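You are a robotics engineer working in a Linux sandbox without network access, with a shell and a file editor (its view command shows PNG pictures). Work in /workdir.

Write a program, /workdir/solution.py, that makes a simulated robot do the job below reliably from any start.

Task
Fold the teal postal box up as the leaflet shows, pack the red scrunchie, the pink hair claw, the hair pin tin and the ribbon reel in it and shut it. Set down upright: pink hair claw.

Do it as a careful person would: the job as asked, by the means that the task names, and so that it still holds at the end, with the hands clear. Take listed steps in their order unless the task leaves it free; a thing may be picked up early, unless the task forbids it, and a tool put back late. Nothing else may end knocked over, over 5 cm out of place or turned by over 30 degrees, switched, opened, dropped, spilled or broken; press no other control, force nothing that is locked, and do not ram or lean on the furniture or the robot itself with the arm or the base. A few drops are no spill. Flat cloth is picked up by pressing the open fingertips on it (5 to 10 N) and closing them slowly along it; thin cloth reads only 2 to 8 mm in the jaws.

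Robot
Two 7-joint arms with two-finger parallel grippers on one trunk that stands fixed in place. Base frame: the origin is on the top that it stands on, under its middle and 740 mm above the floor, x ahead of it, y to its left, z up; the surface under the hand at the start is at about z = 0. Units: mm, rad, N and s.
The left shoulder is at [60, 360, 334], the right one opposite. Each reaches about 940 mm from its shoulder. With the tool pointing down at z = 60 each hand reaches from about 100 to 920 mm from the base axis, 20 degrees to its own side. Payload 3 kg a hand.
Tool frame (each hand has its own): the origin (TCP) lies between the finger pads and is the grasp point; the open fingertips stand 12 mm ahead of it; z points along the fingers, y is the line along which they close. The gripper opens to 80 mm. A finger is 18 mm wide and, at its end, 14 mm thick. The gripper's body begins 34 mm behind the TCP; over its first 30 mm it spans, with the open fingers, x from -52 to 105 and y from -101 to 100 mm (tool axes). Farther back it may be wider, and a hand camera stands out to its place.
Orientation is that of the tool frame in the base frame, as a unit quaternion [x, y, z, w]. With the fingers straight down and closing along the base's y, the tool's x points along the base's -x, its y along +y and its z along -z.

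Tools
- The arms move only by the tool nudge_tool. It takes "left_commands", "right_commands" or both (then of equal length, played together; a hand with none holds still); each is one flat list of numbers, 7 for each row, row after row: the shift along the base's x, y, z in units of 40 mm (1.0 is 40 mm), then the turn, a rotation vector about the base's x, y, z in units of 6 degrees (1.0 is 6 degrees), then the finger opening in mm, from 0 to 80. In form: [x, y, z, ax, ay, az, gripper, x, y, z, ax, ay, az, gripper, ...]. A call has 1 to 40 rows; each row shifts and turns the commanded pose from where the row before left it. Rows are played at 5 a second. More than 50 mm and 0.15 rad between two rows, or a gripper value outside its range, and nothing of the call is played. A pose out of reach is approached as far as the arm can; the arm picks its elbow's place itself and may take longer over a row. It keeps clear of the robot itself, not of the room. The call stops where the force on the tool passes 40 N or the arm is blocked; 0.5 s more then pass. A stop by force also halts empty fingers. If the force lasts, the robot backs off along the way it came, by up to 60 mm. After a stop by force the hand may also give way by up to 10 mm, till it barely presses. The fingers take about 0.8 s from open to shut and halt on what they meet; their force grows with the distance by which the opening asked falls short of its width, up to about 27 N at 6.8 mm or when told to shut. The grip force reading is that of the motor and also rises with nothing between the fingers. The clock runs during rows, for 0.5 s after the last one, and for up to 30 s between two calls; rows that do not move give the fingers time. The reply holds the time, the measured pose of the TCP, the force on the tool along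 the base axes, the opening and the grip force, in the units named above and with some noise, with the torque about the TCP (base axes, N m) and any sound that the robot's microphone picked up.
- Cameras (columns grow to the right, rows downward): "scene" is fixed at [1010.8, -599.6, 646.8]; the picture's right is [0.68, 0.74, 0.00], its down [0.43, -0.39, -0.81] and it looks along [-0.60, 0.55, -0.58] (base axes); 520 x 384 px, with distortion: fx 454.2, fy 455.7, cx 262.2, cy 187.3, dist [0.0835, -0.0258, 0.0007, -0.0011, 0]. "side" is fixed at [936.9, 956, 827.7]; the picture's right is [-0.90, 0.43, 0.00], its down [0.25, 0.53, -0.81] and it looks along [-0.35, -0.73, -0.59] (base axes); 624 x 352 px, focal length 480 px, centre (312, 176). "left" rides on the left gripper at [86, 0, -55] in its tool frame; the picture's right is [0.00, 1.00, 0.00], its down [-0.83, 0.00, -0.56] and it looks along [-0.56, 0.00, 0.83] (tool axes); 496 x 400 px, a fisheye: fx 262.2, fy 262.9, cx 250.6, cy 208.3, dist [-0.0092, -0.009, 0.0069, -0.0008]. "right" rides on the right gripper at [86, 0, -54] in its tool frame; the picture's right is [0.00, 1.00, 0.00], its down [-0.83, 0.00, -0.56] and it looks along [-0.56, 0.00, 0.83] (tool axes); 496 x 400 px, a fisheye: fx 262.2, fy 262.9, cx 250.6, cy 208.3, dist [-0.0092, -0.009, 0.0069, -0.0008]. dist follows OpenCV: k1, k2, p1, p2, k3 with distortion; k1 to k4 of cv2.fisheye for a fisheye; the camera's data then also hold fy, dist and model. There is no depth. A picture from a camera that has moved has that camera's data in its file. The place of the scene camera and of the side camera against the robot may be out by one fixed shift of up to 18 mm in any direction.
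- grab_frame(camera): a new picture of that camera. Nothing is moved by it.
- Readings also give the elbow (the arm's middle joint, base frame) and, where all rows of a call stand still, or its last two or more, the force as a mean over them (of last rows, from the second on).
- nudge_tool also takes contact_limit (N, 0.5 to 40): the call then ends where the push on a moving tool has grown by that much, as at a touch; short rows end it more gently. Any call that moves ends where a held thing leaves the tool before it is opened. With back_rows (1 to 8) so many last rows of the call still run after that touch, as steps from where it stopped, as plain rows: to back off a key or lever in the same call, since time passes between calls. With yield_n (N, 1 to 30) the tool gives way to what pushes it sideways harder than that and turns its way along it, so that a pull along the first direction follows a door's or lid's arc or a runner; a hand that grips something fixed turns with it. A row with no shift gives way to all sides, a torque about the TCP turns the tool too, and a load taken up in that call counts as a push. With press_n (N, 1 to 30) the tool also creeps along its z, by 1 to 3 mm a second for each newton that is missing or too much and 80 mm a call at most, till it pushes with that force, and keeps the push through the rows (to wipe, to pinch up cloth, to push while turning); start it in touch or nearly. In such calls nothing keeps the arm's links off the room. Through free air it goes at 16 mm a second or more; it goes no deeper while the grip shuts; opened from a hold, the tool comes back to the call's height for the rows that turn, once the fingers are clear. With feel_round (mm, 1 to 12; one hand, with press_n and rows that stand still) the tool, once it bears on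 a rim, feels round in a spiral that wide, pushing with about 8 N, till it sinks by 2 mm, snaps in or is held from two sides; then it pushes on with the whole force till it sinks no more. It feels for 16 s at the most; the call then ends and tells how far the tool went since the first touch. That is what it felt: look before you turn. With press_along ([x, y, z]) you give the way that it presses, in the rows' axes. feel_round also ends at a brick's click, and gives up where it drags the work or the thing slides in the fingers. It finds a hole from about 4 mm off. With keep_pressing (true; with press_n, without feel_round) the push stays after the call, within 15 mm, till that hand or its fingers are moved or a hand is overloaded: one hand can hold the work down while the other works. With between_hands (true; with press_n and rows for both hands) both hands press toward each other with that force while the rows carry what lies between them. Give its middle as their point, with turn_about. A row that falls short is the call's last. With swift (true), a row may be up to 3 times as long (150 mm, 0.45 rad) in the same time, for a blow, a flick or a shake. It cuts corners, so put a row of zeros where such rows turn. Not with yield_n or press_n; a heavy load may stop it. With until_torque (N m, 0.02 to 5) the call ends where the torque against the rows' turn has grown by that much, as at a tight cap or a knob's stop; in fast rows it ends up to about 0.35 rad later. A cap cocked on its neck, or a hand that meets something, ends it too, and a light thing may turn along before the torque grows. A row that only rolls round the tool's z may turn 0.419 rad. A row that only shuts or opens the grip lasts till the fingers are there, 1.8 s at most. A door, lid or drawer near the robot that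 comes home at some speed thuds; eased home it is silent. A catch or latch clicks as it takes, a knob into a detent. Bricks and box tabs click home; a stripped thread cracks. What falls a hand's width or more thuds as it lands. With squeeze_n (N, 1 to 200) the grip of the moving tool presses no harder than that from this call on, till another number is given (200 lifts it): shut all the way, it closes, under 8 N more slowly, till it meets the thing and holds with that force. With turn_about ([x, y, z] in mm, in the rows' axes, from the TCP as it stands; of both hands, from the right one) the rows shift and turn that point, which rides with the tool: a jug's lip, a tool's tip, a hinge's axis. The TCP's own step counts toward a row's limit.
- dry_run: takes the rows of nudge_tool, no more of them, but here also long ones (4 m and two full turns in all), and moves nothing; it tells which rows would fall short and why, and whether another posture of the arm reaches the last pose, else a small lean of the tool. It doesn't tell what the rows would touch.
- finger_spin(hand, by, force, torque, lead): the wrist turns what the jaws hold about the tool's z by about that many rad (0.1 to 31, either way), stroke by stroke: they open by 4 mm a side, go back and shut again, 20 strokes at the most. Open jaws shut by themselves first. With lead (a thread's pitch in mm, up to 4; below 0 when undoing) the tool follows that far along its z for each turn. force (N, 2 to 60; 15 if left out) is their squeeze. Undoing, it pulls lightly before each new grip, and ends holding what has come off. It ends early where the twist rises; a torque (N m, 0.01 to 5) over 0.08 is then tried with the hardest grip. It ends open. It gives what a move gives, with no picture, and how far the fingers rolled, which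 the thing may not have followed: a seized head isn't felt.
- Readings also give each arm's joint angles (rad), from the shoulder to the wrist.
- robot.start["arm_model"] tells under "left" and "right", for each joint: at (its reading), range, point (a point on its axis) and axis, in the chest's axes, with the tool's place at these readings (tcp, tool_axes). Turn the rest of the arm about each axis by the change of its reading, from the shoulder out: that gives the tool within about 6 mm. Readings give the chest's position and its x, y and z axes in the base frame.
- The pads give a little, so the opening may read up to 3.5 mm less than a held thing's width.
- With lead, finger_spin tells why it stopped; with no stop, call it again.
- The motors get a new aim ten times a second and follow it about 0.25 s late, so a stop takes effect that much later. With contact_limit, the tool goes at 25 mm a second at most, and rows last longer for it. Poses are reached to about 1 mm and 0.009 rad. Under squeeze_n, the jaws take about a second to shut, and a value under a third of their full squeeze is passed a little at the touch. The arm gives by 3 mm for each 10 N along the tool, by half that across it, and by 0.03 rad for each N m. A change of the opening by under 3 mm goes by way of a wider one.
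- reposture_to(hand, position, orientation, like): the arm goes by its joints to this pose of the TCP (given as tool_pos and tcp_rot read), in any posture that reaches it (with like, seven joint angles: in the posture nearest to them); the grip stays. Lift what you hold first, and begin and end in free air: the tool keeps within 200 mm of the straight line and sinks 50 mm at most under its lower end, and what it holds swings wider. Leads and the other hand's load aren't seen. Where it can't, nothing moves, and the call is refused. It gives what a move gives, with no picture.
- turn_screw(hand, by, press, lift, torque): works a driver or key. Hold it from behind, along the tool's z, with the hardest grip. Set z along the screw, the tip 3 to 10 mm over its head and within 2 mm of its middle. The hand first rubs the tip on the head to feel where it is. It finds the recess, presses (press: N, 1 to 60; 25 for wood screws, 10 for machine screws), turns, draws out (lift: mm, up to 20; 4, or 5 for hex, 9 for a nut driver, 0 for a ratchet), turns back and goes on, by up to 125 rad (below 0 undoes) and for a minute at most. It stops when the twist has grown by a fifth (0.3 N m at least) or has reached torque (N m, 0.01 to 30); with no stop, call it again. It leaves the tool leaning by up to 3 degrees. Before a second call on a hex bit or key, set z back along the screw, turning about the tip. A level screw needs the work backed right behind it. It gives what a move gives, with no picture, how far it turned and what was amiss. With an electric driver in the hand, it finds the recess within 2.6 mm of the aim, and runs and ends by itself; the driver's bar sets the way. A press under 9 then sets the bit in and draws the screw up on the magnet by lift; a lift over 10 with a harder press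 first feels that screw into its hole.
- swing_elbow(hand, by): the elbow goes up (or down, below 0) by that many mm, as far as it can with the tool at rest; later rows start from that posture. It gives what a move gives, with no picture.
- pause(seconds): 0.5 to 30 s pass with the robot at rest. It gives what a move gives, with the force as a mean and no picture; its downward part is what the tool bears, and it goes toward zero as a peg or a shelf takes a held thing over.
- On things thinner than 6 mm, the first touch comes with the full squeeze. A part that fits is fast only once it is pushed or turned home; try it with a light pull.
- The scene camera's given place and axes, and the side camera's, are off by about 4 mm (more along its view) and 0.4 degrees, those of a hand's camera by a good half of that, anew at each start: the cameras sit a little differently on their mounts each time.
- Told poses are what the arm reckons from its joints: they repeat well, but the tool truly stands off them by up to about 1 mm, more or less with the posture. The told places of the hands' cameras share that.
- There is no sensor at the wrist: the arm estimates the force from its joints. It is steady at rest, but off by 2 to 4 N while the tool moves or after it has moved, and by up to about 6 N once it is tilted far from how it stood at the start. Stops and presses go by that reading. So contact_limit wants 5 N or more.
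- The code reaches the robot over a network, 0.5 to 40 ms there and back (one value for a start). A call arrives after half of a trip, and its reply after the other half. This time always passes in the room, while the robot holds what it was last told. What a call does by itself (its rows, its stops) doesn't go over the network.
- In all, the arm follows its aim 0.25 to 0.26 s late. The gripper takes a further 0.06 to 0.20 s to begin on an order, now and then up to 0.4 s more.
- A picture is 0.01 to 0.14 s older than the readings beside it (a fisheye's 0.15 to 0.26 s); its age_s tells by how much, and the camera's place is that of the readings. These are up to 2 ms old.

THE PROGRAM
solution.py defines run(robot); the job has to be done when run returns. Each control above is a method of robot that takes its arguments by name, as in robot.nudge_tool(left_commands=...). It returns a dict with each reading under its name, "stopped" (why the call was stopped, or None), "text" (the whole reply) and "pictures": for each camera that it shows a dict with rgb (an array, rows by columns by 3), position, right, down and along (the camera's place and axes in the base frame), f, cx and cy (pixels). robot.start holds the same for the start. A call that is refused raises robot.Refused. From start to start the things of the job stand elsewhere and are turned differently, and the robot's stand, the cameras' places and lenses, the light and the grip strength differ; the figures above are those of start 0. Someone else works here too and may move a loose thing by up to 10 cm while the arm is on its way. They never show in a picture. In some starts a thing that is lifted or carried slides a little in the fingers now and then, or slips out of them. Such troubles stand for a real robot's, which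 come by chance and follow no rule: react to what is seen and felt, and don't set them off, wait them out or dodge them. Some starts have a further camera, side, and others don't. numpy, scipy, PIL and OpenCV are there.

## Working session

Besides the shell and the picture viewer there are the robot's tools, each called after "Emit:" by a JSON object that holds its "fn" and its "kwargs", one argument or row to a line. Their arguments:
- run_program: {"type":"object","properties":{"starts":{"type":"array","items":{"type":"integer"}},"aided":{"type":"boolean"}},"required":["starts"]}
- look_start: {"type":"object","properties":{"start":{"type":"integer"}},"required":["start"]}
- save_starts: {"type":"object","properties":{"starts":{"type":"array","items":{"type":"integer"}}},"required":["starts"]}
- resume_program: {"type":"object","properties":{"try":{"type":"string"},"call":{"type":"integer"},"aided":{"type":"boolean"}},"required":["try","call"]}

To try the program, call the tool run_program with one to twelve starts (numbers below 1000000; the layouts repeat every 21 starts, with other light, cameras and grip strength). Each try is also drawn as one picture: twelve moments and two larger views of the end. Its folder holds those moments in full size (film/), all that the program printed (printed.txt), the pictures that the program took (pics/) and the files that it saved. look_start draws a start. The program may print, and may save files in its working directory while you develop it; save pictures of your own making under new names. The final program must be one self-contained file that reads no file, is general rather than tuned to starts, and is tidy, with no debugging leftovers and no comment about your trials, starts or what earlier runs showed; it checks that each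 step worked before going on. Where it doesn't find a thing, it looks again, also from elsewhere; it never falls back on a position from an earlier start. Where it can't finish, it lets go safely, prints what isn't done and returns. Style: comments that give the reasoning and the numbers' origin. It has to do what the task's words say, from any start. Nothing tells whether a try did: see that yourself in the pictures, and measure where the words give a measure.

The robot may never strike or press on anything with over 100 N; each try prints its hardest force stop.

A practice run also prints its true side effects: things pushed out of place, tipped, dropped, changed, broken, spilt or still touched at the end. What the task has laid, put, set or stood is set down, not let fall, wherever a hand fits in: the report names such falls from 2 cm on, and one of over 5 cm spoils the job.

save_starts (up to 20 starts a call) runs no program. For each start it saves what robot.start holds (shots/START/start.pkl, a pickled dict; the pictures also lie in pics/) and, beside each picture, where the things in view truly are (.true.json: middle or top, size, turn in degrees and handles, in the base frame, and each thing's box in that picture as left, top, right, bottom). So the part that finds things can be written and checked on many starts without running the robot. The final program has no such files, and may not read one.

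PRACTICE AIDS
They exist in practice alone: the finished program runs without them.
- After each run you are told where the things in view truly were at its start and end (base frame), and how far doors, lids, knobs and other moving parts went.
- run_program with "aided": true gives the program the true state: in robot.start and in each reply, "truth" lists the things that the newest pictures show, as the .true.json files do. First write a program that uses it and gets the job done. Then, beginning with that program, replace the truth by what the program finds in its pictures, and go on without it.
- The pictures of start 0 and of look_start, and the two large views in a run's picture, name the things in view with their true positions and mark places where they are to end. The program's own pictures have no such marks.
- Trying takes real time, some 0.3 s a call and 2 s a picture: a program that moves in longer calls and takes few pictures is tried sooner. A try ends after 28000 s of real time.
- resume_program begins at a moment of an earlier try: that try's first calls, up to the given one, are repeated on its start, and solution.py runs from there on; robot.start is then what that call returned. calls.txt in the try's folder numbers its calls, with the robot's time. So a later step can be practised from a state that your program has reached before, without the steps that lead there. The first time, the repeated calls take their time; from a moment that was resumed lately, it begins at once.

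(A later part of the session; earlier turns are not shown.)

```bash
cd /workdir && ls && wc -l src/*.py && cat src/00_core.py
```

```text
__pycache__
dev
log.txt
pics
runs
shots
solution.py
src
start0
tmp
  200 src/00_core.py
  103 src/10_model.py
  214 src/20_vision.py
   72 src/30_goods.py
  231 src/40_bench.py
  366 src/50_fold.py
  138 src/60_pack.py
   44 src/80_run.py
 1368 total
import re

import cv2
import numpy as np
from scipy import ndimage
from scipy.spatial.transform import Rotation

HANDS = ("left", "right")
UP = np.array([0.0, 0.0, 1.0])
FINGERS_DOWN = np.diag([-1.0, 1.0, -1.0])
TIP_AHEAD, FINGER_WIDTH, FINGER_THICK, MAX_OPENING = 12.0, 18.0, 14.0, 80.0
MAX_ROWS = 40
ARM_FEET = {"left": np.array([60.0, 360.0, 0.0]), "right": np.array([60.0, -360.0, 0.0])}
CAMERA = np.array([86.0, 0.0, -55.0])


class Halted(Exception):
    """A step was broken off on its way and may be tried again."""


class Unfinished(Exception):
    """A step did not work and cannot be mended."""


def unit(v):
    v = np.asarray(v, float)
    return v / np.linalg.norm(v)


def turn(axis, degrees):
    return Rotation.from_rotvec(unit(axis) * np.radians(degrees)).as_matrix()


def sin(degrees):
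    return np.sin(np.radians(degrees))


def cos(degrees):
    return np.cos(np.radians(degrees))


def level(degrees):
    return np.array([cos(degrees), sin(degrees), 0.0])


def bearing(v):
    return float(np.degrees(np.arctan2(v[1], v[0])))


def wrap(degrees, period=360.0):
    return (degrees + period / 2) % period - period / 2


class Pose:
    """A hand's aim: TCP, spin about the vertical, lean and finger opening.

    Spin 0 has the camera toward the robot. It is never wrapped, so blending two poses turns the wrist the way
    that its last joint allows. The lean is a level vector, in degrees, toward where the wrist tips.
    """

    def __init__(self, tcp, spin, lean=(0, 0), opening=0.0):
        self.tcp = np.array(tcp, float)
        self.spin = float(spin)
        self.lean = np.array(lean[:2], float)
        self.opening = float(opening)
        tip = Rotation.from_rotvec(np.radians([-self.lean[1], self.lean[0], 0]))
        self.axes = tip.as_matrix() @ turn(UP, self.spin) @ FINGERS_DOWN

    @staticmethod
    def from_axes(tcp, axes, near_spin, opening):
        back = -axes[:, 2]
        aside = np.hypot(back[0], back[1])
        lean = back[:2] / max(aside, 1e-9) * np.degrees(np.arctan2(aside, back[2]))
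        rest = Pose(tcp, 0, lean).axes.T @ axes
        return Pose(tcp, near_spin + wrap(-bearing(rest[:, 0]) - near_spin), lean, opening)

    @staticmethod
    def for_camera(place, spin, lean=30):
        """Puts the hand's camera at this place; at a lean of 34 degrees it looks straight down."""
        pose = Pose((0, 0, 0), spin, lean * level(spin), MAX_OPENING)
        return pose.but(place - pose.axes @ CAMERA)

    def but(self, shift=(0, 0, 0), z=None, opening=None):
        tcp = self.tcp + shift
        tcp[2] = tcp[2] if z is None else z
        return Pose(tcp, self.spin, self.lean, self.opening if opening is None else opening)

    def blend(self, other, t):
        return Pose(self.tcp + t * (other.tcp - self.tcp), self.spin + t * (other.spin - self.spin),
                    self.lean + t * (other.lean - self.lean), other.opening)

    def tip_corners(self):
        side = self.opening / 2 + FINGER_THICK
        corners = [(x * FINGER_WIDTH / 2, y * side, TIP_AHEAD) for x in (-1, 1) for y in (-1, 1)]
        return self.tcp + np.array(corners) @ self.axes.T

    def height(self):
        return self.tip_corners()[:, 2].min()

    def tips_at(self, z):
        """The same pose with the lowest corner of the fingertips at this height."""
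        return self.but(UP * (z - self.height()))

    def above(self, z):
        return self.tips_at(max(z, self.height()))


def as_rows(poses):
    """The commands that lead through these poses: shifts in units of 40 mm, turns in units of 6 degrees."""
    return [float(x) for a, b in zip(poses, poses[1:])
            for x in (*(b.tcp - a.tcp) / 40, *Rotation.from_matrix(b.axes @ a.axes.T).as_rotvec(degrees=True) / 6,
                      b.opening)]


def easy_spin(hand, point):
    """The spin at which the wrist's last joint is in the middle of its range, 164 degrees either way."""
    return bearing(point - ARM_FEET[hand]) + (45 if hand == "right" else -45)


class Arms:
    """Plays poses as rows of nudge_tool and keeps the commanded poses, on which the rows build."""

    def __init__(self, robot):
        self.robot = robot
        self.reading = robot.start
        self.clicks = 0
        self.aim = {}
        for hand in HANDS:
            self.aim[hand] = Pose((0, 0, 0), 0, opening=np.clip(self.reading[hand + "_grip_width"], 0, MAX_OPENING))
            self.aim[hand] = self.measured(hand)

    def measured(self, hand):
        axes = Rotation.from_quat(self.reading[hand + "_tcp_rot"]).as_matrix()
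        # The three joints that stand about upright tell on which of its turns the wrist is; the arms are mirrored.
        joints = np.degrees(self.reading[hand + "_joint angles"]) * (1 if hand == "right" else -1)
        return Pose.from_axes(self.reading[hand + "_tool_pos"], axes, joints[0] + joints[2] - joints[6],
                              self.aim[hand].opening)

    def force(self, hand):
        return np.array(self.reading[hand + "_force"])

    def width(self, hand):
        return self.reading[hand + "_grip_width"]

    def play(self, paths, step=35.0, settle=0, free=False, carrying=False, restarts=5, **options):
        """Moves each hand through its poses (lists of equal length), step mm a row, then rests for settle rows.

        After a press the commanded pose lies deeper than the measured one, by an amount that is not told. A move
        that ends in free air says so with free, and the two are then taken to be the same again.
        """
        rows = {hand: [self.aim[hand]] for hand in paths}
        for goals in zip(*paths.values()):
            legs = [(rows[hand][-1], goal) for hand, goal in zip(paths, goals)]
            # 7 degrees a row stay under the 0.15 rad that a row may turn.
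            count = max(max(np.linalg.norm(b.tcp - a.tcp) / step,
                            np.hypot(b.spin - a.spin, np.linalg.norm(b.lean - a.lean)) / 7.0, 1) for a, b in legs)
            count = int(np.ceil(count - 1e-6))
            for hand, (a, b) in zip(paths, legs):
                rows[hand] += [a.blend(b, (i + 1) / count) for i in range(count)]
        for poses in rows.values():
            poses += poses[-1:] * settle
        commands = {hand + "_commands": as_rows(poses[:MAX_ROWS + 1]) for hand, poses in rows.items()}
        self.reading = self.robot.nudge_tool(**commands, **options)
        self.clicks += (self.reading.get("heard") or "").count("click")

        # A row that falls short ends the call too, but only the text tells of it.
        ended = re.search(r"(?:stopped in|the arm can:) row (\d+).*", self.reading["text"])
        played = int(ended[1]) if ended else MAX_ROWS
        for hand, poses in rows.items():
            self.aim[hand] = poses[:played + 1][-1]
            if ended or free or "press_n" in options:
                self.aim[hand] = self.measured(hand)
        if ended:
            short = re.search(r"short by ([\d.]+) mm and ([\d.]+) rad", ended[0])
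            nearly = short and float(short[1]) < 8 and float(short[2]) < 0.05
            let_slip = "left the tool" in ended[0] and not carrying
            if not (nearly or let_slip) or not restarts:
                raise Halted(ended[0])
            played, restarts = played - let_slip, restarts - 1
        rest = {hand: poses[played + 1:] for hand, poses in rows.items()}
        if any(rest.values()):
            self.play(rest, step, 0, free, carrying, restarts, **options)

    def move(self, hand, *poses, **options):
        self.play({hand: poses}, **options)

    def press(self, hand, force, along=-UP, *poses, settle=4, **options):
        """Pushes with this force, where the hand stands or on its way through the poses."""
        self.move(hand, *(poses or [self.aim[hand]]), settle=settle, press_n=force,
                  press_along=[float(x) for x in along], **options)

    def reaches(self, hand, pose):
        """Whether the hand can come down on this pose from above."""
        way = [self.aim[hand].blend(pose.above(70), t) for t in np.linspace(0, 1, 5)] + [pose]
        return "every row is in reach" in self.robot.dry_run(**{hand + "_commands": as_rows(way)})["text"]

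    def hover(self, goals, height=85):
        """Goes up, then over to above the goals. The walls of the box are 52 mm high."""
        self.play({hand: [self.aim[hand].above(height), goal.above(height)] for hand, goal in goals.items()},
                  free=True, settle=1)
```

```bash
cd /workdir && cat src/10_model.py src/40_bench.py
```

```text
# The blank, measured on overhead pictures. Box axes: origin under the middle of the bottom, v toward the lid,
# u across and away from the robot. The creases lie in the middle of the 3 mm board.
BOARD = 3.0
SIDE_U, WALL = 91.6, 49.7
EAR_V = 93.3
FRONT_V, BACK_V, LID_V = -96.5, 96.6, 145.8
WING_U, WING = 87.2, 41.3
FLAP_V, FLAP = 328.6, 41.0
FAR, NEAR = 1, -1
BACK, FRONT = 1, -1


def blank_panels():
    """Each panel as (parent, a point of its crease, the way from the crease into it, points round its outline)."""
    def mirrored(*half):
        return [*half, *[(-u, v) for u, v in half[::-1]]]

    table = {
        "bottom": (None, (0, 0), (0, 1), mirrored((SIDE_U, FRONT_V), (SIDE_U, BACK_V))),
        "front": ("bottom", (0, FRONT_V), (0, -1), mirrored((SIDE_U, FRONT_V), (SIDE_U, -145.5))),
        "rim": ("front", (0, -145.5), (0, -1), mirrored((89, -145.5), (89, -152.3))),
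        "inner": ("rim", (0, -152.3), (0, -1),
                  mirrored((89, -152.3), (85.7, -201), (68, -201), (66, -203.8), (35, -203.8), (33, -201))),
        "back": ("bottom", (0, BACK_V), (0, 1), mirrored((SIDE_U, BACK_V), (SIDE_U, LID_V))),
        "lid": ("back", (0, LID_V), (0, 1), mirrored((WING_U, LID_V), (WING_U, FLAP_V))),
        "flap": ("lid", (0, FLAP_V), (0, 1), mirrored((82, FLAP_V), (71, 370.2))),
    }
    for side in (FAR, NEAR):
        for name, parent, crease, out, outline in (
                (("side", side), "bottom", (SIDE_U, 0), (1, 0),
                 [(SIDE_U, -EAR_V), (140.9, -EAR_V), (140.9, EAR_V), (SIDE_U, EAR_V)]),
                (("ear", side, FRONT), ("side", side), (0, -EAR_V), (0, -1),
                 [(94.3, -EAR_V), (139, -EAR_V), (139, -134), (130, -154.5), (94.3, -154.5)]),
                (("ear", side, BACK), ("side", side), (0, EAR_V), (0, 1),
                 [(94.3, EAR_V), (139, EAR_V), (139, 128), (130, 148.5), (94.3, 148.5)]),
                (("wing", side), "lid", (WING_U, 0), (1, 0),
                 [(WING_U, 152.5), (103, 161), (119, 177), (128.3, 197), (128.3, 306.5), (WING_U, 322.5)])):
            table[name] = (parent, *[np.multiply(x, (side, 1)) for x in (crease, out, outline)])
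    panels = {}
    for name, (parent, crease, out, outline) in table.items():
        corners = np.c_[outline, np.full(len(outline), BOARD / 2)]
        points = [np.linspace(a, b, int(np.linalg.norm(b - a) / 4) + 1, endpoint=False)
                  for a, b in zip(corners, np.roll(corners, -1, 0))]
        panels[name] = (parent, np.array([*crease, BOARD / 2]), np.array([*out, 0.0]), np.vstack(points))
    return panels


PANELS = blank_panels()


def folded(angles):
    """The outline and the normal of each panel, in box axes, with the creases at these angles."""
    placed, shapes = {None: (np.eye(3), np.zeros(3))}, []
    for name, (parent, crease, out, outline) in PANELS.items():
        axes, shift = placed[parent]
        fold = turn(np.cross(out, UP), angles.get(name, 0.0))
        axes, shift = placed[name] = axes @ fold, shift + axes @ (crease - fold @ crease)
        shapes.append((outline @ axes.T + shift, axes[:, 2]))
    return shapes


class Frame:
    """A place and a heading on the table. v is the heading's left."""

    def __init__(self, centre, heading):
        self.origin = np.array([centre[0], centre[1], 0.0])
        self.heading = float(heading)
        self.axes = turn(UP, heading)
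        self.u, self.v = self.axes.T[:2]

    def way(self, direction):
        return np.asarray(direction, float) @ self.axes.T

    def place(self, point):
        return self.origin + self.way(point)

    def local(self, point):
        return (np.asarray(point, float) - self.origin) @ self.axes


class BoxFrame(Frame):
    """Box axes. With the lid to the robot's right they are mirrored, and the two hands swap their parts."""

    def __init__(self, centre, heading):
        super().__init__(centre, heading)
        self.mirror = 1 if self.v[1] > 0 else -1
        self.axes = self.axes * (self.mirror, 1, 1)
        self.u = self.axes[:, 0]
        self.front_hand, self.lid_hand = ("right", "left")[::self.mirror]

    def pose(self, point, spin=0, lean=(0, 0), opening=0, lead=None):
        """A pose given in box axes. The point is the middle of the fingertips at the height of their lowest
        corner or, with lead, the corner or edge that leads in that direction."""
        pose = Pose((0, 0, 0), bearing(self.u) + self.mirror * spin, self.way([*lean, 0]), opening)
        corners = pose.tip_corners()
        if lead is None:
            at = np.r_[corners.mean(0)[:2], corners[:, 2].min()]
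        else:
            reach = corners @ self.way(lead)
            at = corners[reach > reach.max() - 0.5].mean(0)
        return pose.but(self.place(point) - at)


GOOD_FIT = 0.5  # the share of the silhouette that must lie on edges
ATTEMPTS = 3
NEAREST_WORK = 400  # nearer to the robot, the two arms are in each other's way
OVER_LID = 245


def patch(u_from, u_to, v_from, v_to):
    """Points 10 mm apart that cover a rectangle."""
    return np.mgrid[u_from:u_to + 1:10, v_from:v_to + 1:10, 0:1].reshape(3, -1).T


class Bench:
    """Knows where the box and the leaflet are, keeps that up to date, and moves them about the table."""

    def __init__(self, robot):
        self.robot = robot
        self.arms = Arms(robot)
        self.mounts = {hand: np.zeros(6) for hand in HANDS}
        self.box = self.leaflet = self.goods = self.taken = None
        self.angles = {}

    def view(self, hand):
        return View(self.robot.grab_frame(camera=hand)["pictures"][hand], self.mounts[hand])

    def look_round(self, shift=0):
        """Four pictures of the whole table, from well above the leaflet."""
        views = []
        for x, y, z, spin in ((330, 200, 540, 0), (520, 260, 520, -90)):
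            self.arms.hover({hand: Pose.for_camera((x + shift, sign * (y + shift), z), sign * spin, 34)
                             for hand, sign in zip(HANDS, (1, -1))}, height=320)
            views += [self.view(hand) for hand in HANDS]
        return views

    def survey(self):
        """Finds the blank and the leaflet, and maps what else stands on the table."""
        for shift in (0, 70, -40):
            views = self.look_round(shift)
            box, _, shares = fit_box(views, search_box(views, {}, range(0, 360, 4)), {}, list(self.mounts.values()))
            self.leaflet, self.goods = find_leaflet(views), self.goods or find_goods(views)
            found = {"the flat box": max(shares) > GOOD_FIT, "the leaflet": self.leaflet, "the goods": self.goods}
            if all(found.values()):
                break
        else:
            raise Unfinished("not found: " + ", ".join(what for what in found if not found[what]))
        self.box = box
        free = (sum(sample(view.wood.astype(np.float32), view.project(GRID)) for view in views) > 0.5).astype(np.uint8)
        for outline, _ in folded({}):
            cv2.fillPoly(free, [np.round(cells(box.place(outline))).astype(np.int32)], 1)
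        # Gaps under 35 mm are glare on the wood's grain or the rim of the blank.
        self.taken = 1.0 - cv2.morphologyEx(free, cv2.MORPH_CLOSE, np.ones((7, 7)))

    def covered(self, frame, points):
        """How many of these points, given in the frame, are not on free table."""
        return sample(self.taken, cells(frame.place(points))).sum()

    def spin_of(self, hand):
        """The hand's spin in box axes."""
        return (self.arms.aim[hand].spin - bearing(self.box.u)) * self.box.mirror

    def headroom(self):
        """How high the fingertips must pass over the box."""
        return OVER_LID if "back" in self.angles else 85

    def parked(self, hand):
        """A pose at the hand's own end of the blank, out of the other's way and view."""
        return self.box.pose((20, -270 if hand == self.box.front_hand else 370, 130), self.spin_of(hand),
                             opening=self.arms.aim[hand].opening)

    def aside(self, hand):
        """A pose high on the hand's own side, which leaves the middle of the table to the other."""
        return Pose((430, 4 / 3 * ARM_FEET[hand][1], 400), self.arms.aim[hand].spin, opening=MAX_OPENING)

    def view_box(self, hand, spin, v=40, height=250):
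        """A picture from above the box; a lean of 12 degrees brings the edge behind the camera into it."""
        other = HANDS[hand == "left"]
        eye = self.box.pose((0, v, height), spin, 12 * level(spin)[:2], MAX_OPENING)
        self.arms.hover({hand: eye, other: self.parked(other)}, self.headroom())
        return self.view(hand)

    def measure(self, view, names, box):
        """Fits the box from this first guess, with a search for the named creases, and keeps a good fit."""
        angles = dict(self.angles)
        if names:
            box = fit_box([view], box, angles)[0]
        for name in names:
            angles[name] = search_angle(view, box, angles, name, range(0, 121, 4))
        box, angles, (share,) = fit_box([view], box, angles)
        if share > GOOD_FIT:
            self.box, self.angles = box, angles
        return share > GOOD_FIT

    def look(self, hand, *names, v=40):
        """Measures the box from above; if it is not where it was, searches for it, also with the other hand."""
        if self.box.origin[0] < NEAREST_WORK - 50 and not self.angles:
            return self.survey()
        for eye, height in ((hand, 250), (HANDS[hand == "left"], 330), (hand, 400)):
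            view = self.view_box(eye, self.spin_of(eye), v, height)
            headings = self.box.heading + np.arange(-40, 41, 4)
            if self.measure(view, names, search_box([view], self.angles, headings, self.box)):
                return
        raise Unfinished("the box was lost from sight")

    def glance(self, hand, *names, within=12):
        """Measures the box from where the hand is, and breaks the step off if it has been moved."""
        before = self.box
        if not self.measure(self.view(hand), names, before) or np.linalg.norm(before.local(self.box.origin)) > within:
            raise Halted("the box is not where it was")

    def calibrate(self):
        """A camera's error turns with the hand while the blank lies still, so three spins of each tell it."""
        box = self.box
        views = [self.view_box(hand, spin) for hand, spins in ((box.lid_hand, (0, -180, -90)),
                                                               (box.front_hand, (0, 90, 180))) for spin in spins]
        self.box, _, shares = fit_box(views, box, {}, list(self.mounts.values()))
        return min(shares) > GOOD_FIT

    def let_go(self):
        """Loosens whatever the fingers pinch and lifts both hands straight up."""
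        for hand in HANDS:
            loose = self.arms.measured(hand).but(opening=min(max(self.arms.width(hand), 0) + 14, MAX_OPENING))
            try:
                self.arms.move(hand, loose.but(UP * 2), loose.but(UP * 6), loose.above(100), step=15, free=True)
            except (Halted, self.robot.Refused):
                continue

    def insist(self, what, step, *arguments):
        """Runs a step until it reports that it worked; after a stop the hands let go and the box is found anew."""
        for _ in range(ATTEMPTS):
            try:
                if step(*arguments):
                    return
            except Halted as reason:
                print(f"{what}: {reason}")
                self.let_go()
                self.look(self.box.front_hand)
        raise Unfinished(f"{what} did not work")

    def drag(self, goal, spots, z=BOARD):
        """Slides the box by pressing on it; spots gives each hand's point and spin in box axes.

        One corner of the shut fingers, trailing the wrist, takes the board along with about 5 % of slip, where a
        flat fingertip judders.
        """
        arms, box = self.arms, self.box
        extra = 1.05 if len(spots) == 1 else 1.2  # two hands lose some of the way to the arms' give
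        frames = [BoxFrame(box.origin + t * (goal.origin - box.origin),
                           box.heading + t * wrap(goal.heading - box.heading)) for t in np.linspace(0, extra, 5)]
        paths = {}
        for hand, (u, v, spin) in spots.items():
            way = bearing(box.local(goal.place((u, v, 0))) - (u, v, 0))
            start = box.pose((u, v, z), spin, 20 * level(way - wrap(way - spin - 45, 90))[:2], lead=-UP)
            paths[hand] = [start.but(frame.place((u, v, 0)) - box.place((u, v, 0))) for frame in frames]
        arms.hover({hand: path[0] for hand, path in paths.items()}, height=z + 80)
        arms.play({hand: [path[0].tips_at(z + 12), path[0].tips_at(z + 2.5)] for hand, path in paths.items()})
        for hand in paths:
            arms.press(hand, 10, settle=6)
        arms.play({hand: [pose.but(z=arms.aim[hand].tcp[2]) for pose in path] for hand, path in paths.items()},
                  step=12, settle=1, press_n=10, press_along=[0, 0, -1])

    def work_place(self):
        """Where to fold, and where to put the leaflet meanwhile if it stands there (else None).

        The hands need 240 mm between the leaflet's foot and the middle of the bottom, and free table from 245 mm
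        before that middle to 400 mm after it.
        """
        needed = patch(-170, 90, -245, 405)
        heading = self.box.heading + wrap(self.leaflet.heading + 90 - self.box.heading, 180)
        places = [BoxFrame(self.leaflet.place((along, -LEAFLET_HALF[1] - 240, 0)), heading)
                  for along in range(-200, 201, 5)]
        place = min(places, key=lambda p: 10 * self.covered(p, needed) + abs(p.place((0, 85, 0))[1]))
        if place.origin[0] > NEAREST_WORK:
            return place, None
        # The leaflet faces the robot from the wall, whose window sill overhangs the table's last 40 mm.
        side, wall = self.box.mirror, max(x for x in range(500, 830, 5) if self.covered(
            Frame((x, 0), 0), patch(0, 0, -400, 400)) < 40)
        x, stand = wall - 300, patch(-220, 220, -20, 130)
        pairs = [(BoxFrame((x, y * side), 90 - 90 * side), Frame((x + 15, (y - 480) * side), 90 + 90 * side))
                 for y in range(50, 151, 10)]
        return min(pairs, key=lambda pair: self.covered(pair[1], stand) + abs(pair[0].origin[1]))

    def bring_blank(self, goal):
        """Drags the blank to the work place; from close by the robot, one hand pulls it out by its far side."""
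        for _ in range(5):
            box = self.box
            off = np.linalg.norm(box.origin - goal.origin)
            if off < 8 and abs(wrap(box.heading - goal.heading)) < 2:
                return True
            if off > 200:
                self.arms.hover({box.lid_hand: self.aside(box.lid_hand)})
                self.drag(BoxFrame(goal.place((-35, 0, 0)), box.heading), {box.front_hand: (120, 0, 180)})
                self.survey()
            else:
                self.drag(goal, {box.front_hand: (0, -50, 90), box.lid_hand: (-20, 260, -90)})
                self.box = goal
                self.look(box.front_hand)
        return False

    def carry_leaflet(self, goal):
        """Pinches the leaflet by its top edge and carries it just above the table."""
        arms, hand = self.arms, self.box.front_hand
        sign = 1 if hand == "left" else -1

        def grip(frame, up, opening, lift=0):
            # The hand leans with the card, so that the pads lie flat on it.
            slope = frame.way((0, cos(60), sin(60)))
            return Pose(frame.place(LEAFLET_TOP) + up * slope + lift * UP,
                        wrap(frame.heading + 45 * sign, 180) - 45 * sign, 30 * frame.v, opening)

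        for _ in range(ATTEMPTS):
            start = self.leaflet
            other = HANDS[hand == "left"]
            arms.hover({other: self.aside(other), hand: grip(start, 20, 60)}, height=285)
            try:
                arms.move(hand, grip(start, 20, 60), grip(start, -15, 60), grip(start, -15, 0), step=15, settle=2)
                frames = [Frame(start.origin + t * (goal.origin - start.origin),
                                start.heading + t * wrap(goal.heading - start.heading)) for t in np.linspace(0, 1, 30)]
                arms.move(hand, grip(start, -15, 0, 10), step=4, carrying=True)
                arms.move(hand, *[grip(frame, -15, 0, 10) for frame in frames], carrying=True)
                arms.move(hand, grip(goal, -15, 0), step=3, settle=1)
            except Halted as reason:
                print(f"carrying the leaflet: {reason}")
            loose = arms.aim[hand].but(opening=60)
            arms.move(hand, loose, loose.but(-35 * loose.axes[:, 2]), step=15, free=True)
            self.leaflet = find_leaflet(self.look_round()) or find_leaflet(self.look_round(70))
            if not self.leaflet:
                break
            if np.linalg.norm(self.leaflet.origin - goal.origin) < 20 and abs(wrap(self.leaflet.heading - goal.heading)) < 6:
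                return True
        raise Unfinished("the leaflet could not be put in its place")
```

```bash
cd /workdir && cat src/50_fold.py
```

```text
# A crease keeps about 0.6 of the angle at which it was held for ten seconds, so each is bent well past its goal.
DWELL = 10


class Folder(Bench):
    """The leaflet's steps. Numbers are in box axes; spins and leans keep the hands clear of the walls and each other."""

    def holder(self, u, v, spin, tilt=0):
        """Open fingers on the board, tilted toward the camera's side. Two points keep the blank from turning."""
        return self.box.pose((u, v, 0), spin, -tilt * level(spin)[:2], MAX_OPENING)

    def hold(self, hand, pose, force=20, brace=(0, 0, 0)):
        """Holds the board down. The brace takes up the arm's give against the push that is to come."""
        self.arms.move(hand, pose.tips_at(15), pose.tips_at(BOARD + 2.5))
        self.arms.press(hand, 7, settle=3)
        down = self.arms.aim[hand]
        self.arms.press(hand, force, -UP, down, down, down, down.but(self.box.way(brace)), step=2, settle=2)

    def lift_edge(self, hand, crease, out, length, spin, final=45, push=17):
        """Starts a flat panel up. No finger fits under it, so one pushes on its edge, toward the crease, and rises."""
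        arms, box = self.arms, self.box
        out = np.array(out, float)
        start = box.pose(crease + out * (length + 4), spin, lead=-out)

        def ray(angle):
            return box.way(out * cos(angle) + UP * sin(angle))

        # The edge is 3 mm high and poses are good to 1 mm, so the table's height is felt first.
        arms.move(hand, start.tips_at(25), start.tips_at(3), free=True)
        arms.move(hand, start.tips_at(-1.2), step=0.6, settle=1)
        table = arms.measured(hand).height()
        for attempt in range(4):
            heights = (6, 3.5, 2, 1.2, 0.7) if attempt else (2, 2, 1.2, 0.7)
            arms.move(hand, *[start.tips_at(table + z) for z in heights], step=12)
            idle = arms.force(hand)
            arms.press(hand, 9, -ray(0), settle=3)
            arms.press(hand, push, -ray(0), settle=3)
            # Friction alone lifts the first few degrees, and the finger slips least when it rises slowly.
            rise = [arms.aim[hand].but(length * (ray(angle) - ray(0)))
                    for angle in (2, 4, 6.5, 9, *np.linspace(13, final, 6))]
            arms.press(hand, push, -ray(15), *rise, settle=1)
            held = (arms.force(hand) - idle) @ ray(0) > 3
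            arms.move(hand, start.tips_at(30), step=15, free=True)
            # The long panels are stiffer and lag on the finger, so they are lifted twice.
            if held and (attempt or length < 45):
                break
        arms.hover({hand: start}, height=100)

    def arc(self, crease, out, length, angles, spin, lean, bite=10):
        """Poses in which the shut fingers bear on a panel's outer face, bite mm from its edge."""
        out = np.array(out, float)
        shaft = -self.box.pose((0, 0, 0), spin, lean).axes[:, 2] @ self.box.axes
        shaft = unit(out * (shaft @ out) + UP * shaft[2])
        poses = []
        for angle in angles:
            along, normal = out * cos(angle) + UP * sin(angle), out * sin(angle) - UP * cos(angle)
            # At first the panel's edge slides up the finger; past the finger's own slope, its tip is on the face.
            point = crease + along * length + normal * BOARD / 2 - bite * (shaft if shaft @ normal < 0 else along)
            poses.append(self.box.pose(point, spin, lean, lead=-out - 0.3 * UP))
        return poses

    def raise_side(self, side):
        arms, name = self.arms, ("side", side)
        hand, holder = (self.box.front_hand, self.box.lid_hand)[::side]
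        out, v = np.array([side, 0.0, 0.0]), -15 if side == FAR else 10
        hold = self.holder(-80, 0, -90, 25) if side == FAR else self.holder(56, -30, 180, 10)
        if side == NEAR:
            arms.hover({holder: self.box.pose((100, -100, 0), 180)})
            arms.hover({hand: self.box.pose((-130, 100, 0), -180)})
        arms.hover({hand: self.box.pose((155 * side, v, 0), 180 * side), holder: hold})
        self.angles.setdefault(name, 0)
        self.glance(hand, name)
        self.hold(holder, hold, brace=(0 if side == FAR else -4, 0, 0))
        if self.angles[name] < 18:
            self.lift_edge(hand, (SIDE_U * side, v, 0), out, WALL, 180 * side)
            self.angles[name] = 24
            self.glance(hand, name, within=25)
        crease, spin, lean = np.array([SIDE_U * side, -80 * side, BOARD / 2]), 160 * side, (0, -10 * side)
        beside = self.box.pose(crease + out * (WALL + 4.5) + UP * 7, spin, lean, lead=-out - 0.3 * UP)
        arms.move(hand, beside.but(UP * 45), beside.but(UP * 13), free=True)
        arms.move(hand, beside, *self.arc(crease, out, WALL, np.linspace(20, 140, 17), spin, lean), step=12)
        arms.press(hand, 12, self.box.way(-0.6 * out - 0.8 * UP))
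        self.robot.pause(seconds=DWELL)
        back = self.arc(crease, out, WALL, (120, 100, 80, 68), spin, lean)
        arms.move(hand, *back, back[-1].tips_at(70), step=20, free=True)
        self.angles[name] = 88
        self.look(hand, name)
        return self.angles[name] > 76

    def fold_ear(self, hand, side, end):
        """Pinches an ear from above and swings it in round its upright crease. Returns whether it was in the grip."""
        arms, box = self.arms, self.box

        def grip(angle, opening):
            middle = np.array([94 * side, EAR_V * end, 25]) + 47 * np.array([-side * sin(angle), end * cos(angle), 0])
            return box.pose(middle, -end * side * (90 - angle), (side * np.interp(angle, (90, 150), (0, 6)), 0), opening)

        # A back ear that rests short of 85 degrees jams the back wall; the front ones are pushed home by their wall.
        final = 160 if end == BACK else 148
        first = self.angles.get(("ear", side, end)) or 18
        astride = grip(first, 70).but(box.u * side * (18 if first == 18 else 0))
        arms.hover({hand: astride}, height=68)
        arms.move(hand, astride, astride.but(opening=26), grip(first, 26), grip(first, 0), step=20)
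        arms.move(hand, *[grip(angle, 0) for angle in np.linspace(first, final, 20)[1:]], settle=5)
        pinched = 1.5 < arms.width(hand) < 9
        if end == BACK:
            self.robot.pause(seconds=DWELL)
        arms.move(hand, *[grip(angle, 0) for angle in np.linspace(final, 85, 10)[1:]],
                  grip(85, 30), grip(85, 30).tips_at(68), free=True)
        self.angles["ear", side, end] = 85 if pinched else 0
        return pinched

    def fold_ears(self, end):
        arms = self.arms
        hand, holder = (self.box.lid_hand, self.box.front_hand)[::end]
        hold = self.holder(0, -175, 90) if end == BACK else self.holder(0, 190, -90)
        arms.hover({hand: self.box.pose((93, 139 * end, 0), -72 * end), holder: hold.but(-self.box.v * end * 100)})
        arms.hover({holder: hold})
        self.glance(hand)
        self.hold(holder, hold, 16)
        names = [("ear", side, end) for side in (FAR, NEAR)]
        for name in names:
            if self.angles.get(name, 0) < 60:
                self.fold_ear(hand, *name[1:])
        self.look(hand, *names)
        return all(self.angles[name] > 60 for name in names)

    def jaw(self, v, z, lean, opening):
        """The front hand astride the front wall, over the far tab; (v, z) is the tip of the inner finger's pad."""
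        box = self.box
        pose = box.pose((0, 0, 0), 180, (0, -lean), opening)
        inner = pose.tip_corners().mean(0) + box.way([0, cos(lean), sin(lean)]) * opening / 2
        return pose.but(box.place((51, v, z)) - inner)

    def follow(self, path, **options):
        self.arms.move(self.box.front_hand, *[self.jaw(*point) for point in path], **options)

    def roll_front(self):
        """Raises the front wall and rolls the inner wall over the ears, until its tabs click into their slots."""
        arms, hand, holder = self.arms, self.box.front_hand, self.box.lid_hand
        hold = self.holder(-8, 72, 0)
        arms.hover({hand: self.box.pose((51, -220, 0), 180)})
        arms.hover({holder: hold})
        self.glance(hand)
        self.hold(holder, hold, brace=(-2, -2, 0))
        if self.angles.get("front", 0) < 10:
            self.lift_edge(hand, (51, -149, 0), (0, -1, 0), 53.5, 180, final=50, push=15)
            self.angles.update(front=2, rim=10, inner=10)
            self.glance(hand, "inner", within=25)
            if 2 * self.angles["front"] + self.angles["rim"] + self.angles["inner"] < 14:
                return False
        self.angles.update(front=45, rim=40, inner=50)  # as they spring back if the step is broken off
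        # The outer finger gets under the raised edge and sweeps the panels up; the fingers open as it goes.
        self.follow([(-221, 1.5, 0, 0)], free=True)
        self.follow([(-211.5, 3, 0, 0), (-206.5, 14, 0, 0), (-198.5, 32, 0, 0), (-180, 50, 0, 0),
                     (-160, 60, 0, 0), (-135, 66, 0, 20), (-122, 67, 5, 35), (-110, 68, 10, 50), (-88, 67, 20, 60)], step=12)
        self.follow([(-70, 68, 25, 52), (-52, 68, 28, 56), (-55, 65, 27, 54)], step=6)
        self.square_sides()
        self.follow([(-54.5, 58, 22, 50), (-56, 46, 15, 46.5), (-58, 35, 5, 42.5), (-63, 24, 0, 37)], step=5, settle=1)
        loose = arms.aim[holder].but(opening=70)
        arms.move(holder, loose.but(UP * 8), loose.tips_at(66), step=8, free=True)
        hold = self.holder(0, 75, -90).but(opening=70)
        arms.hover({holder: hold}, height=60)
        self.hold(holder, hold, 15)
        self.follow([(-71, 16, 0, 29), (-79, 14, 0, 21)], step=4, settle=1)
        if not self.seat_tabs():
            raise Halted("the tabs did not click")
        self.angles.update({name: 90 for name in ("front", "rim", "inner", ("side", FAR), ("side", NEAR),
                                                  ("ear", FAR, FRONT), ("ear", NEAR, FRONT))})
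        arms.hover({holder: arms.aim[holder].but(self.box.v * 100)}, height=62)
        loose = arms.aim[hand].but(opening=30)
        arms.move(hand, loose, loose.tips_at(70), free=True)
        return True

    def grip_front(self, box):
        """The front hand astride the finished front wall."""
        return box.pose((-30, -93.1, 28), 180, opening=40)

    def tow(self, goal):
        """Draws the box by its front wall to a place, unless it is there."""
        arms, box, hand = self.arms, self.box, self.box.front_hand
        if np.linalg.norm(box.origin - goal.origin) < 12 and abs(wrap(box.heading - goal.heading)) < 4:
            return True
        grip, loose = self.grip_front(box), self.grip_front(goal)
        arms.hover({hand: grip, box.lid_hand: self.parked(box.lid_hand)}, self.headroom())
        arms.move(hand, grip, grip.but(opening=0), settle=1, step=15)
        arms.move(hand, loose.but(opening=0), loose.but(opening=0), loose, loose.tips_at(75), step=15, free=True)
        self.box = goal
        self.look(box.lid_hand, v=100)
        return False

    def square_sides(self):
        """Presses on the back ears and draws them together, which sets the sides upright for the inner wall."""
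        arms, hand = self.arms, self.box.lid_hand
        ears = self.box.pose((0, 92.5, 56), -90, opening=MAX_OPENING)
        arms.hover({hand: ears}, height=66)
        arms.move(hand, ears, ears.tips_at(53), step=10, settle=1)
        arms.press(hand, 12)
        on = arms.aim[hand]
        arms.move(hand, *[on.but(-UP * 1.3 * i, opening=MAX_OPENING - 4 * i) for i in range(1, 5)], settle=1)
        arms.press(hand, 14)

    def seat_tabs(self):
        arms, box, hand = self.arms, self.box, self.box.front_hand
        double_wall = 9.5
        self.follow([(-93.2 + (arms.width(hand) - double_wall) / 2, 12, 0, 0)], settle=3)
        # The tabs drag on the bottom. Nodding the shut hand walks them along until the two walls lie together.
        for _ in range(6):
            v = -93.2 + (arms.width(hand) - double_wall) / 2
            if arms.width(hand) < double_wall + 1:
                break
            for lean in (7, -2):
                self.follow([(v, 12, lean / 2, 0), (v, 12, lean, 0)])
        self.follow([(v, 12, 0, 0)])
        # With a light grip the fingers slide down until the palm is on the rim, and rock on it until both click.
        arms.move(hand, arms.measured(hand), settle=1, squeeze_n=9)
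        arms.press(hand, 20)
        arms.press(hand, 30)
        for _ in range(9):
            down, both = arms.aim[hand], arms.clicks >= 2
            leans = [4 * sin(phase) for phase in range(30, 361, 30)]
            arms.press(hand, 30, -UP, *[Pose(down.tcp - box.u * 34 * sin(lean), down.spin, down.lean + box.u[:2] * lean)
                                        for lean in leans], settle=1)
            if both:
                break
        down = arms.aim[hand]
        arms.move(hand, down.but(UP * 8), down.but(UP * 14, opening=16), down.but(UP * 24, opening=16),
                  squeeze_n=200, free=True, settle=1)
        return arms.clicks > 0

    def fold_over(self, hand, name, crease, out, length, spin, lean):
        """Folds a wing or the flap, whose edge is already raised, flat over the lid, so that it rests past upright."""
        arms = self.arms
        self.angles[name] = 24
        self.glance(hand, name, within=25)
        box, out = self.box, np.array(out, float)

        def ray(angle):
            return box.way(out * cos(angle) + UP * sin(angle))

        start = box.pose(crease + out * (length + 6), spin, lean, lead=-out - 0.3 * UP)
        arms.move(hand, start.tips_at(55), start.tips_at(25), start.tips_at(3), step=15, free=True, settle=1)
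        arms.press(hand, 10, -ray(0), settle=6)
        rise = [arms.aim[hand].but(length * (ray(angle) - ray(20))) for angle in np.linspace(20, 70, 8)[1:]]
        arms.press(hand, 10, -ray(10), *rise, settle=1)
        arms.move(hand, *self.arc(crease, out, length, np.linspace(90, 165, 10), spin, lean), step=12, settle=2)
        self.robot.pause(seconds=DWELL)
        back = self.arc(crease, out, length, (144, 124, 103, 82), spin, lean)
        arms.move(hand, *back, back[-1].tips_at(70), step=20, free=True)
        self.angles[name] = 96

    def fold_wing(self, side):
        arms, box, name = self.arms, self.box, ("wing", side)
        hand, holder = (box.lid_hand, box.front_hand)[::side]
        spin = -180 if side == FAR else 0
        hold = self.holder(-40, 222, 0, 22) if side == FAR else self.holder(58, 250, -180, 22)
        goals = {hand: box.pose((140 * side, 235, 0), spin), holder: hold}
        arms.hover({box.lid_hand: goals[box.lid_hand]})
        arms.hover({box.front_hand: goals[box.front_hand].but(-box.v * 100)}, height=65)
        arms.hover({box.front_hand: goals[box.front_hand]}, height=65)
        self.angles.setdefault(name, 0)
        self.glance(hand, name)
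        self.hold(holder, hold, brace=(0 if side == FAR else -3, 0, 0))
        if self.angles[name] < 18:
            self.lift_edge(hand, (WING_U * side, 235 - 7 * side, 0), (side, 0, 0), WING, spin, push=14)
        self.fold_over(hand, name, (WING_U * side, 247 + 41 * side, BOARD / 2), (side, 0, 0), WING, spin,
                       (12 * side, 10 if side == FAR else 0))
        arms.hover({box.front_hand: arms.aim[box.front_hand].but(-box.v * 150)}, height=65)
        self.look(box.lid_hand, name, v=160)
        return self.angles[name] > 86

    def fold_flap(self):
        arms, box = self.arms, self.box
        hand, holder = box.lid_hand, box.front_hand
        hold = self.holder(10, 222, 90, 10)
        arms.hover({hand: box.pose((-10, 380, 0), -90)})
        arms.hover({holder: hold.but(-box.v * 100)})
        arms.hover({holder: hold})
        self.angles.setdefault("flap", 0)
        self.glance(hand, "flap")
        self.hold(holder, hold)
        if self.angles["flap"] < 18:
            self.lift_edge(hand, (-10, FLAP_V, 0), (0, 1, 0), FLAP, -90, push=13)
        self.fold_over(hand, "flap", (-40, FLAP_V, BOARD / 2), (0, 1, 0), FLAP, -90, (0, 20))
        arms.hover({holder: arms.aim[holder].but(-box.v * 200)}, height=65)
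        self.look(hand, "flap", v=200)
        return self.angles["flap"] > 86

    def behind_lid(self, angles):
        """Poses in which the open fingers push on the lid's outside, while it and the back wall turn as one."""
        return [pose.but(opening=60) for pose in
                self.arc((0, BACK_V, BOARD / 2), (0, 1, 0), 228, angles, -90, (0, 30), bite=20)]

    def push_lid_up(self):
        arms, hand = self.arms, self.box.lid_hand
        start = self.behind_lid([20])[0].but(self.box.v * 25)
        arms.hover({hand: start.but(self.box.v * 20)}, height=OVER_LID)
        arms.move(hand, start, *self.behind_lid(range(20, 111, 5)), step=25)

    def raise_back(self):
        """Lifts the lid by its flap until it stays off the table, then pushes it and the back wall upright."""
        arms, box = self.arms, self.box
        hand, holder = box.lid_hand, box.front_hand

        def on_flap(angle, opening):
            tips = (0, BACK_V, BOARD / 2) + turn((1, 0, 0), angle) @ (20, 229.5 + min(angle / 10, 1), 18)
            pose = box.pose((0, 0, 0), -180, (0, -8 - 0.65 * angle), opening)
            return pose.but(box.place(tips) - pose.tip_corners().mean(0))

        grip = self.grip_front(box)
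        arms.hover({holder: grip, hand: self.parked(hand)}, self.headroom())
        arms.move(holder, grip, grip.but(opening=0), settle=1, step=15)
        if self.angles.get("back", 0) < 25:
            arms.hover({hand: on_flap(0, 40)}, height=60)
            arms.move(hand, on_flap(0, 40), on_flap(0, 0), step=15, settle=1)
            self.angles.update(back=20, lid=5)
            arms.move(hand, *[on_flap(angle, 0) for angle in np.linspace(0, 68, 15)[1:]], step=15)
            self.robot.pause(seconds=DWELL)
            loose = on_flap(23, 50)
            arms.move(hand, *[on_flap(angle, 0) for angle in range(63, 22, -5)], loose,
                      loose.but(-50 * loose.axes[:, 2]), step=25, free=True)
        self.push_lid_up()
        self.robot.pause(seconds=DWELL)
        # The lid is let sink back again: upright it would be in the way of the hand that packs.
        arms.move(hand, *self.behind_lid(range(105, 34, -5)), self.parked(hand), step=25, free=True)
        loose = arms.aim[holder].but(opening=30)
        arms.move(holder, loose, loose.tips_at(80), step=15, free=True)
        self.angles.update(back=40, lid=15)
        self.look(holder, "back")
        return self.angles["back"] > 25

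    def on_lid(self, angle):
        """The open fingers on the lid when it points this way (180 is shut), with the back wall upright."""
        along, normal = np.array([0, cos(angle), sin(angle)]), np.array([0, sin(angle), -cos(angle)])
        # Toward the end they slide back, to leave room for the hand that tucks the flap.
        reach, lean = np.interp(angle, (125, 160), (158, 136)), np.interp(angle, (120, 180), (30, 18))
        point = (0, BACK_V, LID_V - BACK_V + BOARD / 2) + reach * along + normal * BOARD / 2
        return self.box.pose(point, -90, (0, lean), 60, lead=-normal)

    def shut(self):
        arms, box = self.arms, self.box
        hand, other = box.lid_hand, box.front_hand

        def at_front(v, z):
            return box.pose((0, v, z), 90, (0, -35), 60, lead=(0, 1, 0))

        # The front hand first keeps the box from sliding, then tucks the flap in behind the front wall.
        arms.hover({hand: self.parked(hand)}, height=OVER_LID)
        arms.hover({other: at_front(-92, 61)})
        arms.move(other, at_front(-92, 61), step=15)
        arms.move(other, at_front(-92, 54), step=1.5)
        self.push_lid_up()
        arms.move(hand, *[self.on_lid(angle) for angle in (125, 135, 145, 155, 162, 166)], step=12)
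        arms.move(other, at_front(-95, 67), at_front(-81, 67), step=3)
        arms.move(hand, self.on_lid(170.5), step=2)
        arms.move(other, at_front(-121, 67), step=10)
        # The lid stays down only once it has been pressed right home, a little past level.
        arms.move(hand, self.on_lid(179), step=3)
        arms.press(hand, 13, settle=10)
        self.robot.pause(seconds=DWELL)
        arms.move(hand, arms.aim[hand].but(UP * 20), step=5, free=True)
        self.angles.update(back=90, lid=88)
        self.look(hand, "lid", v=0)
        return self.angles["lid"] > 84
```

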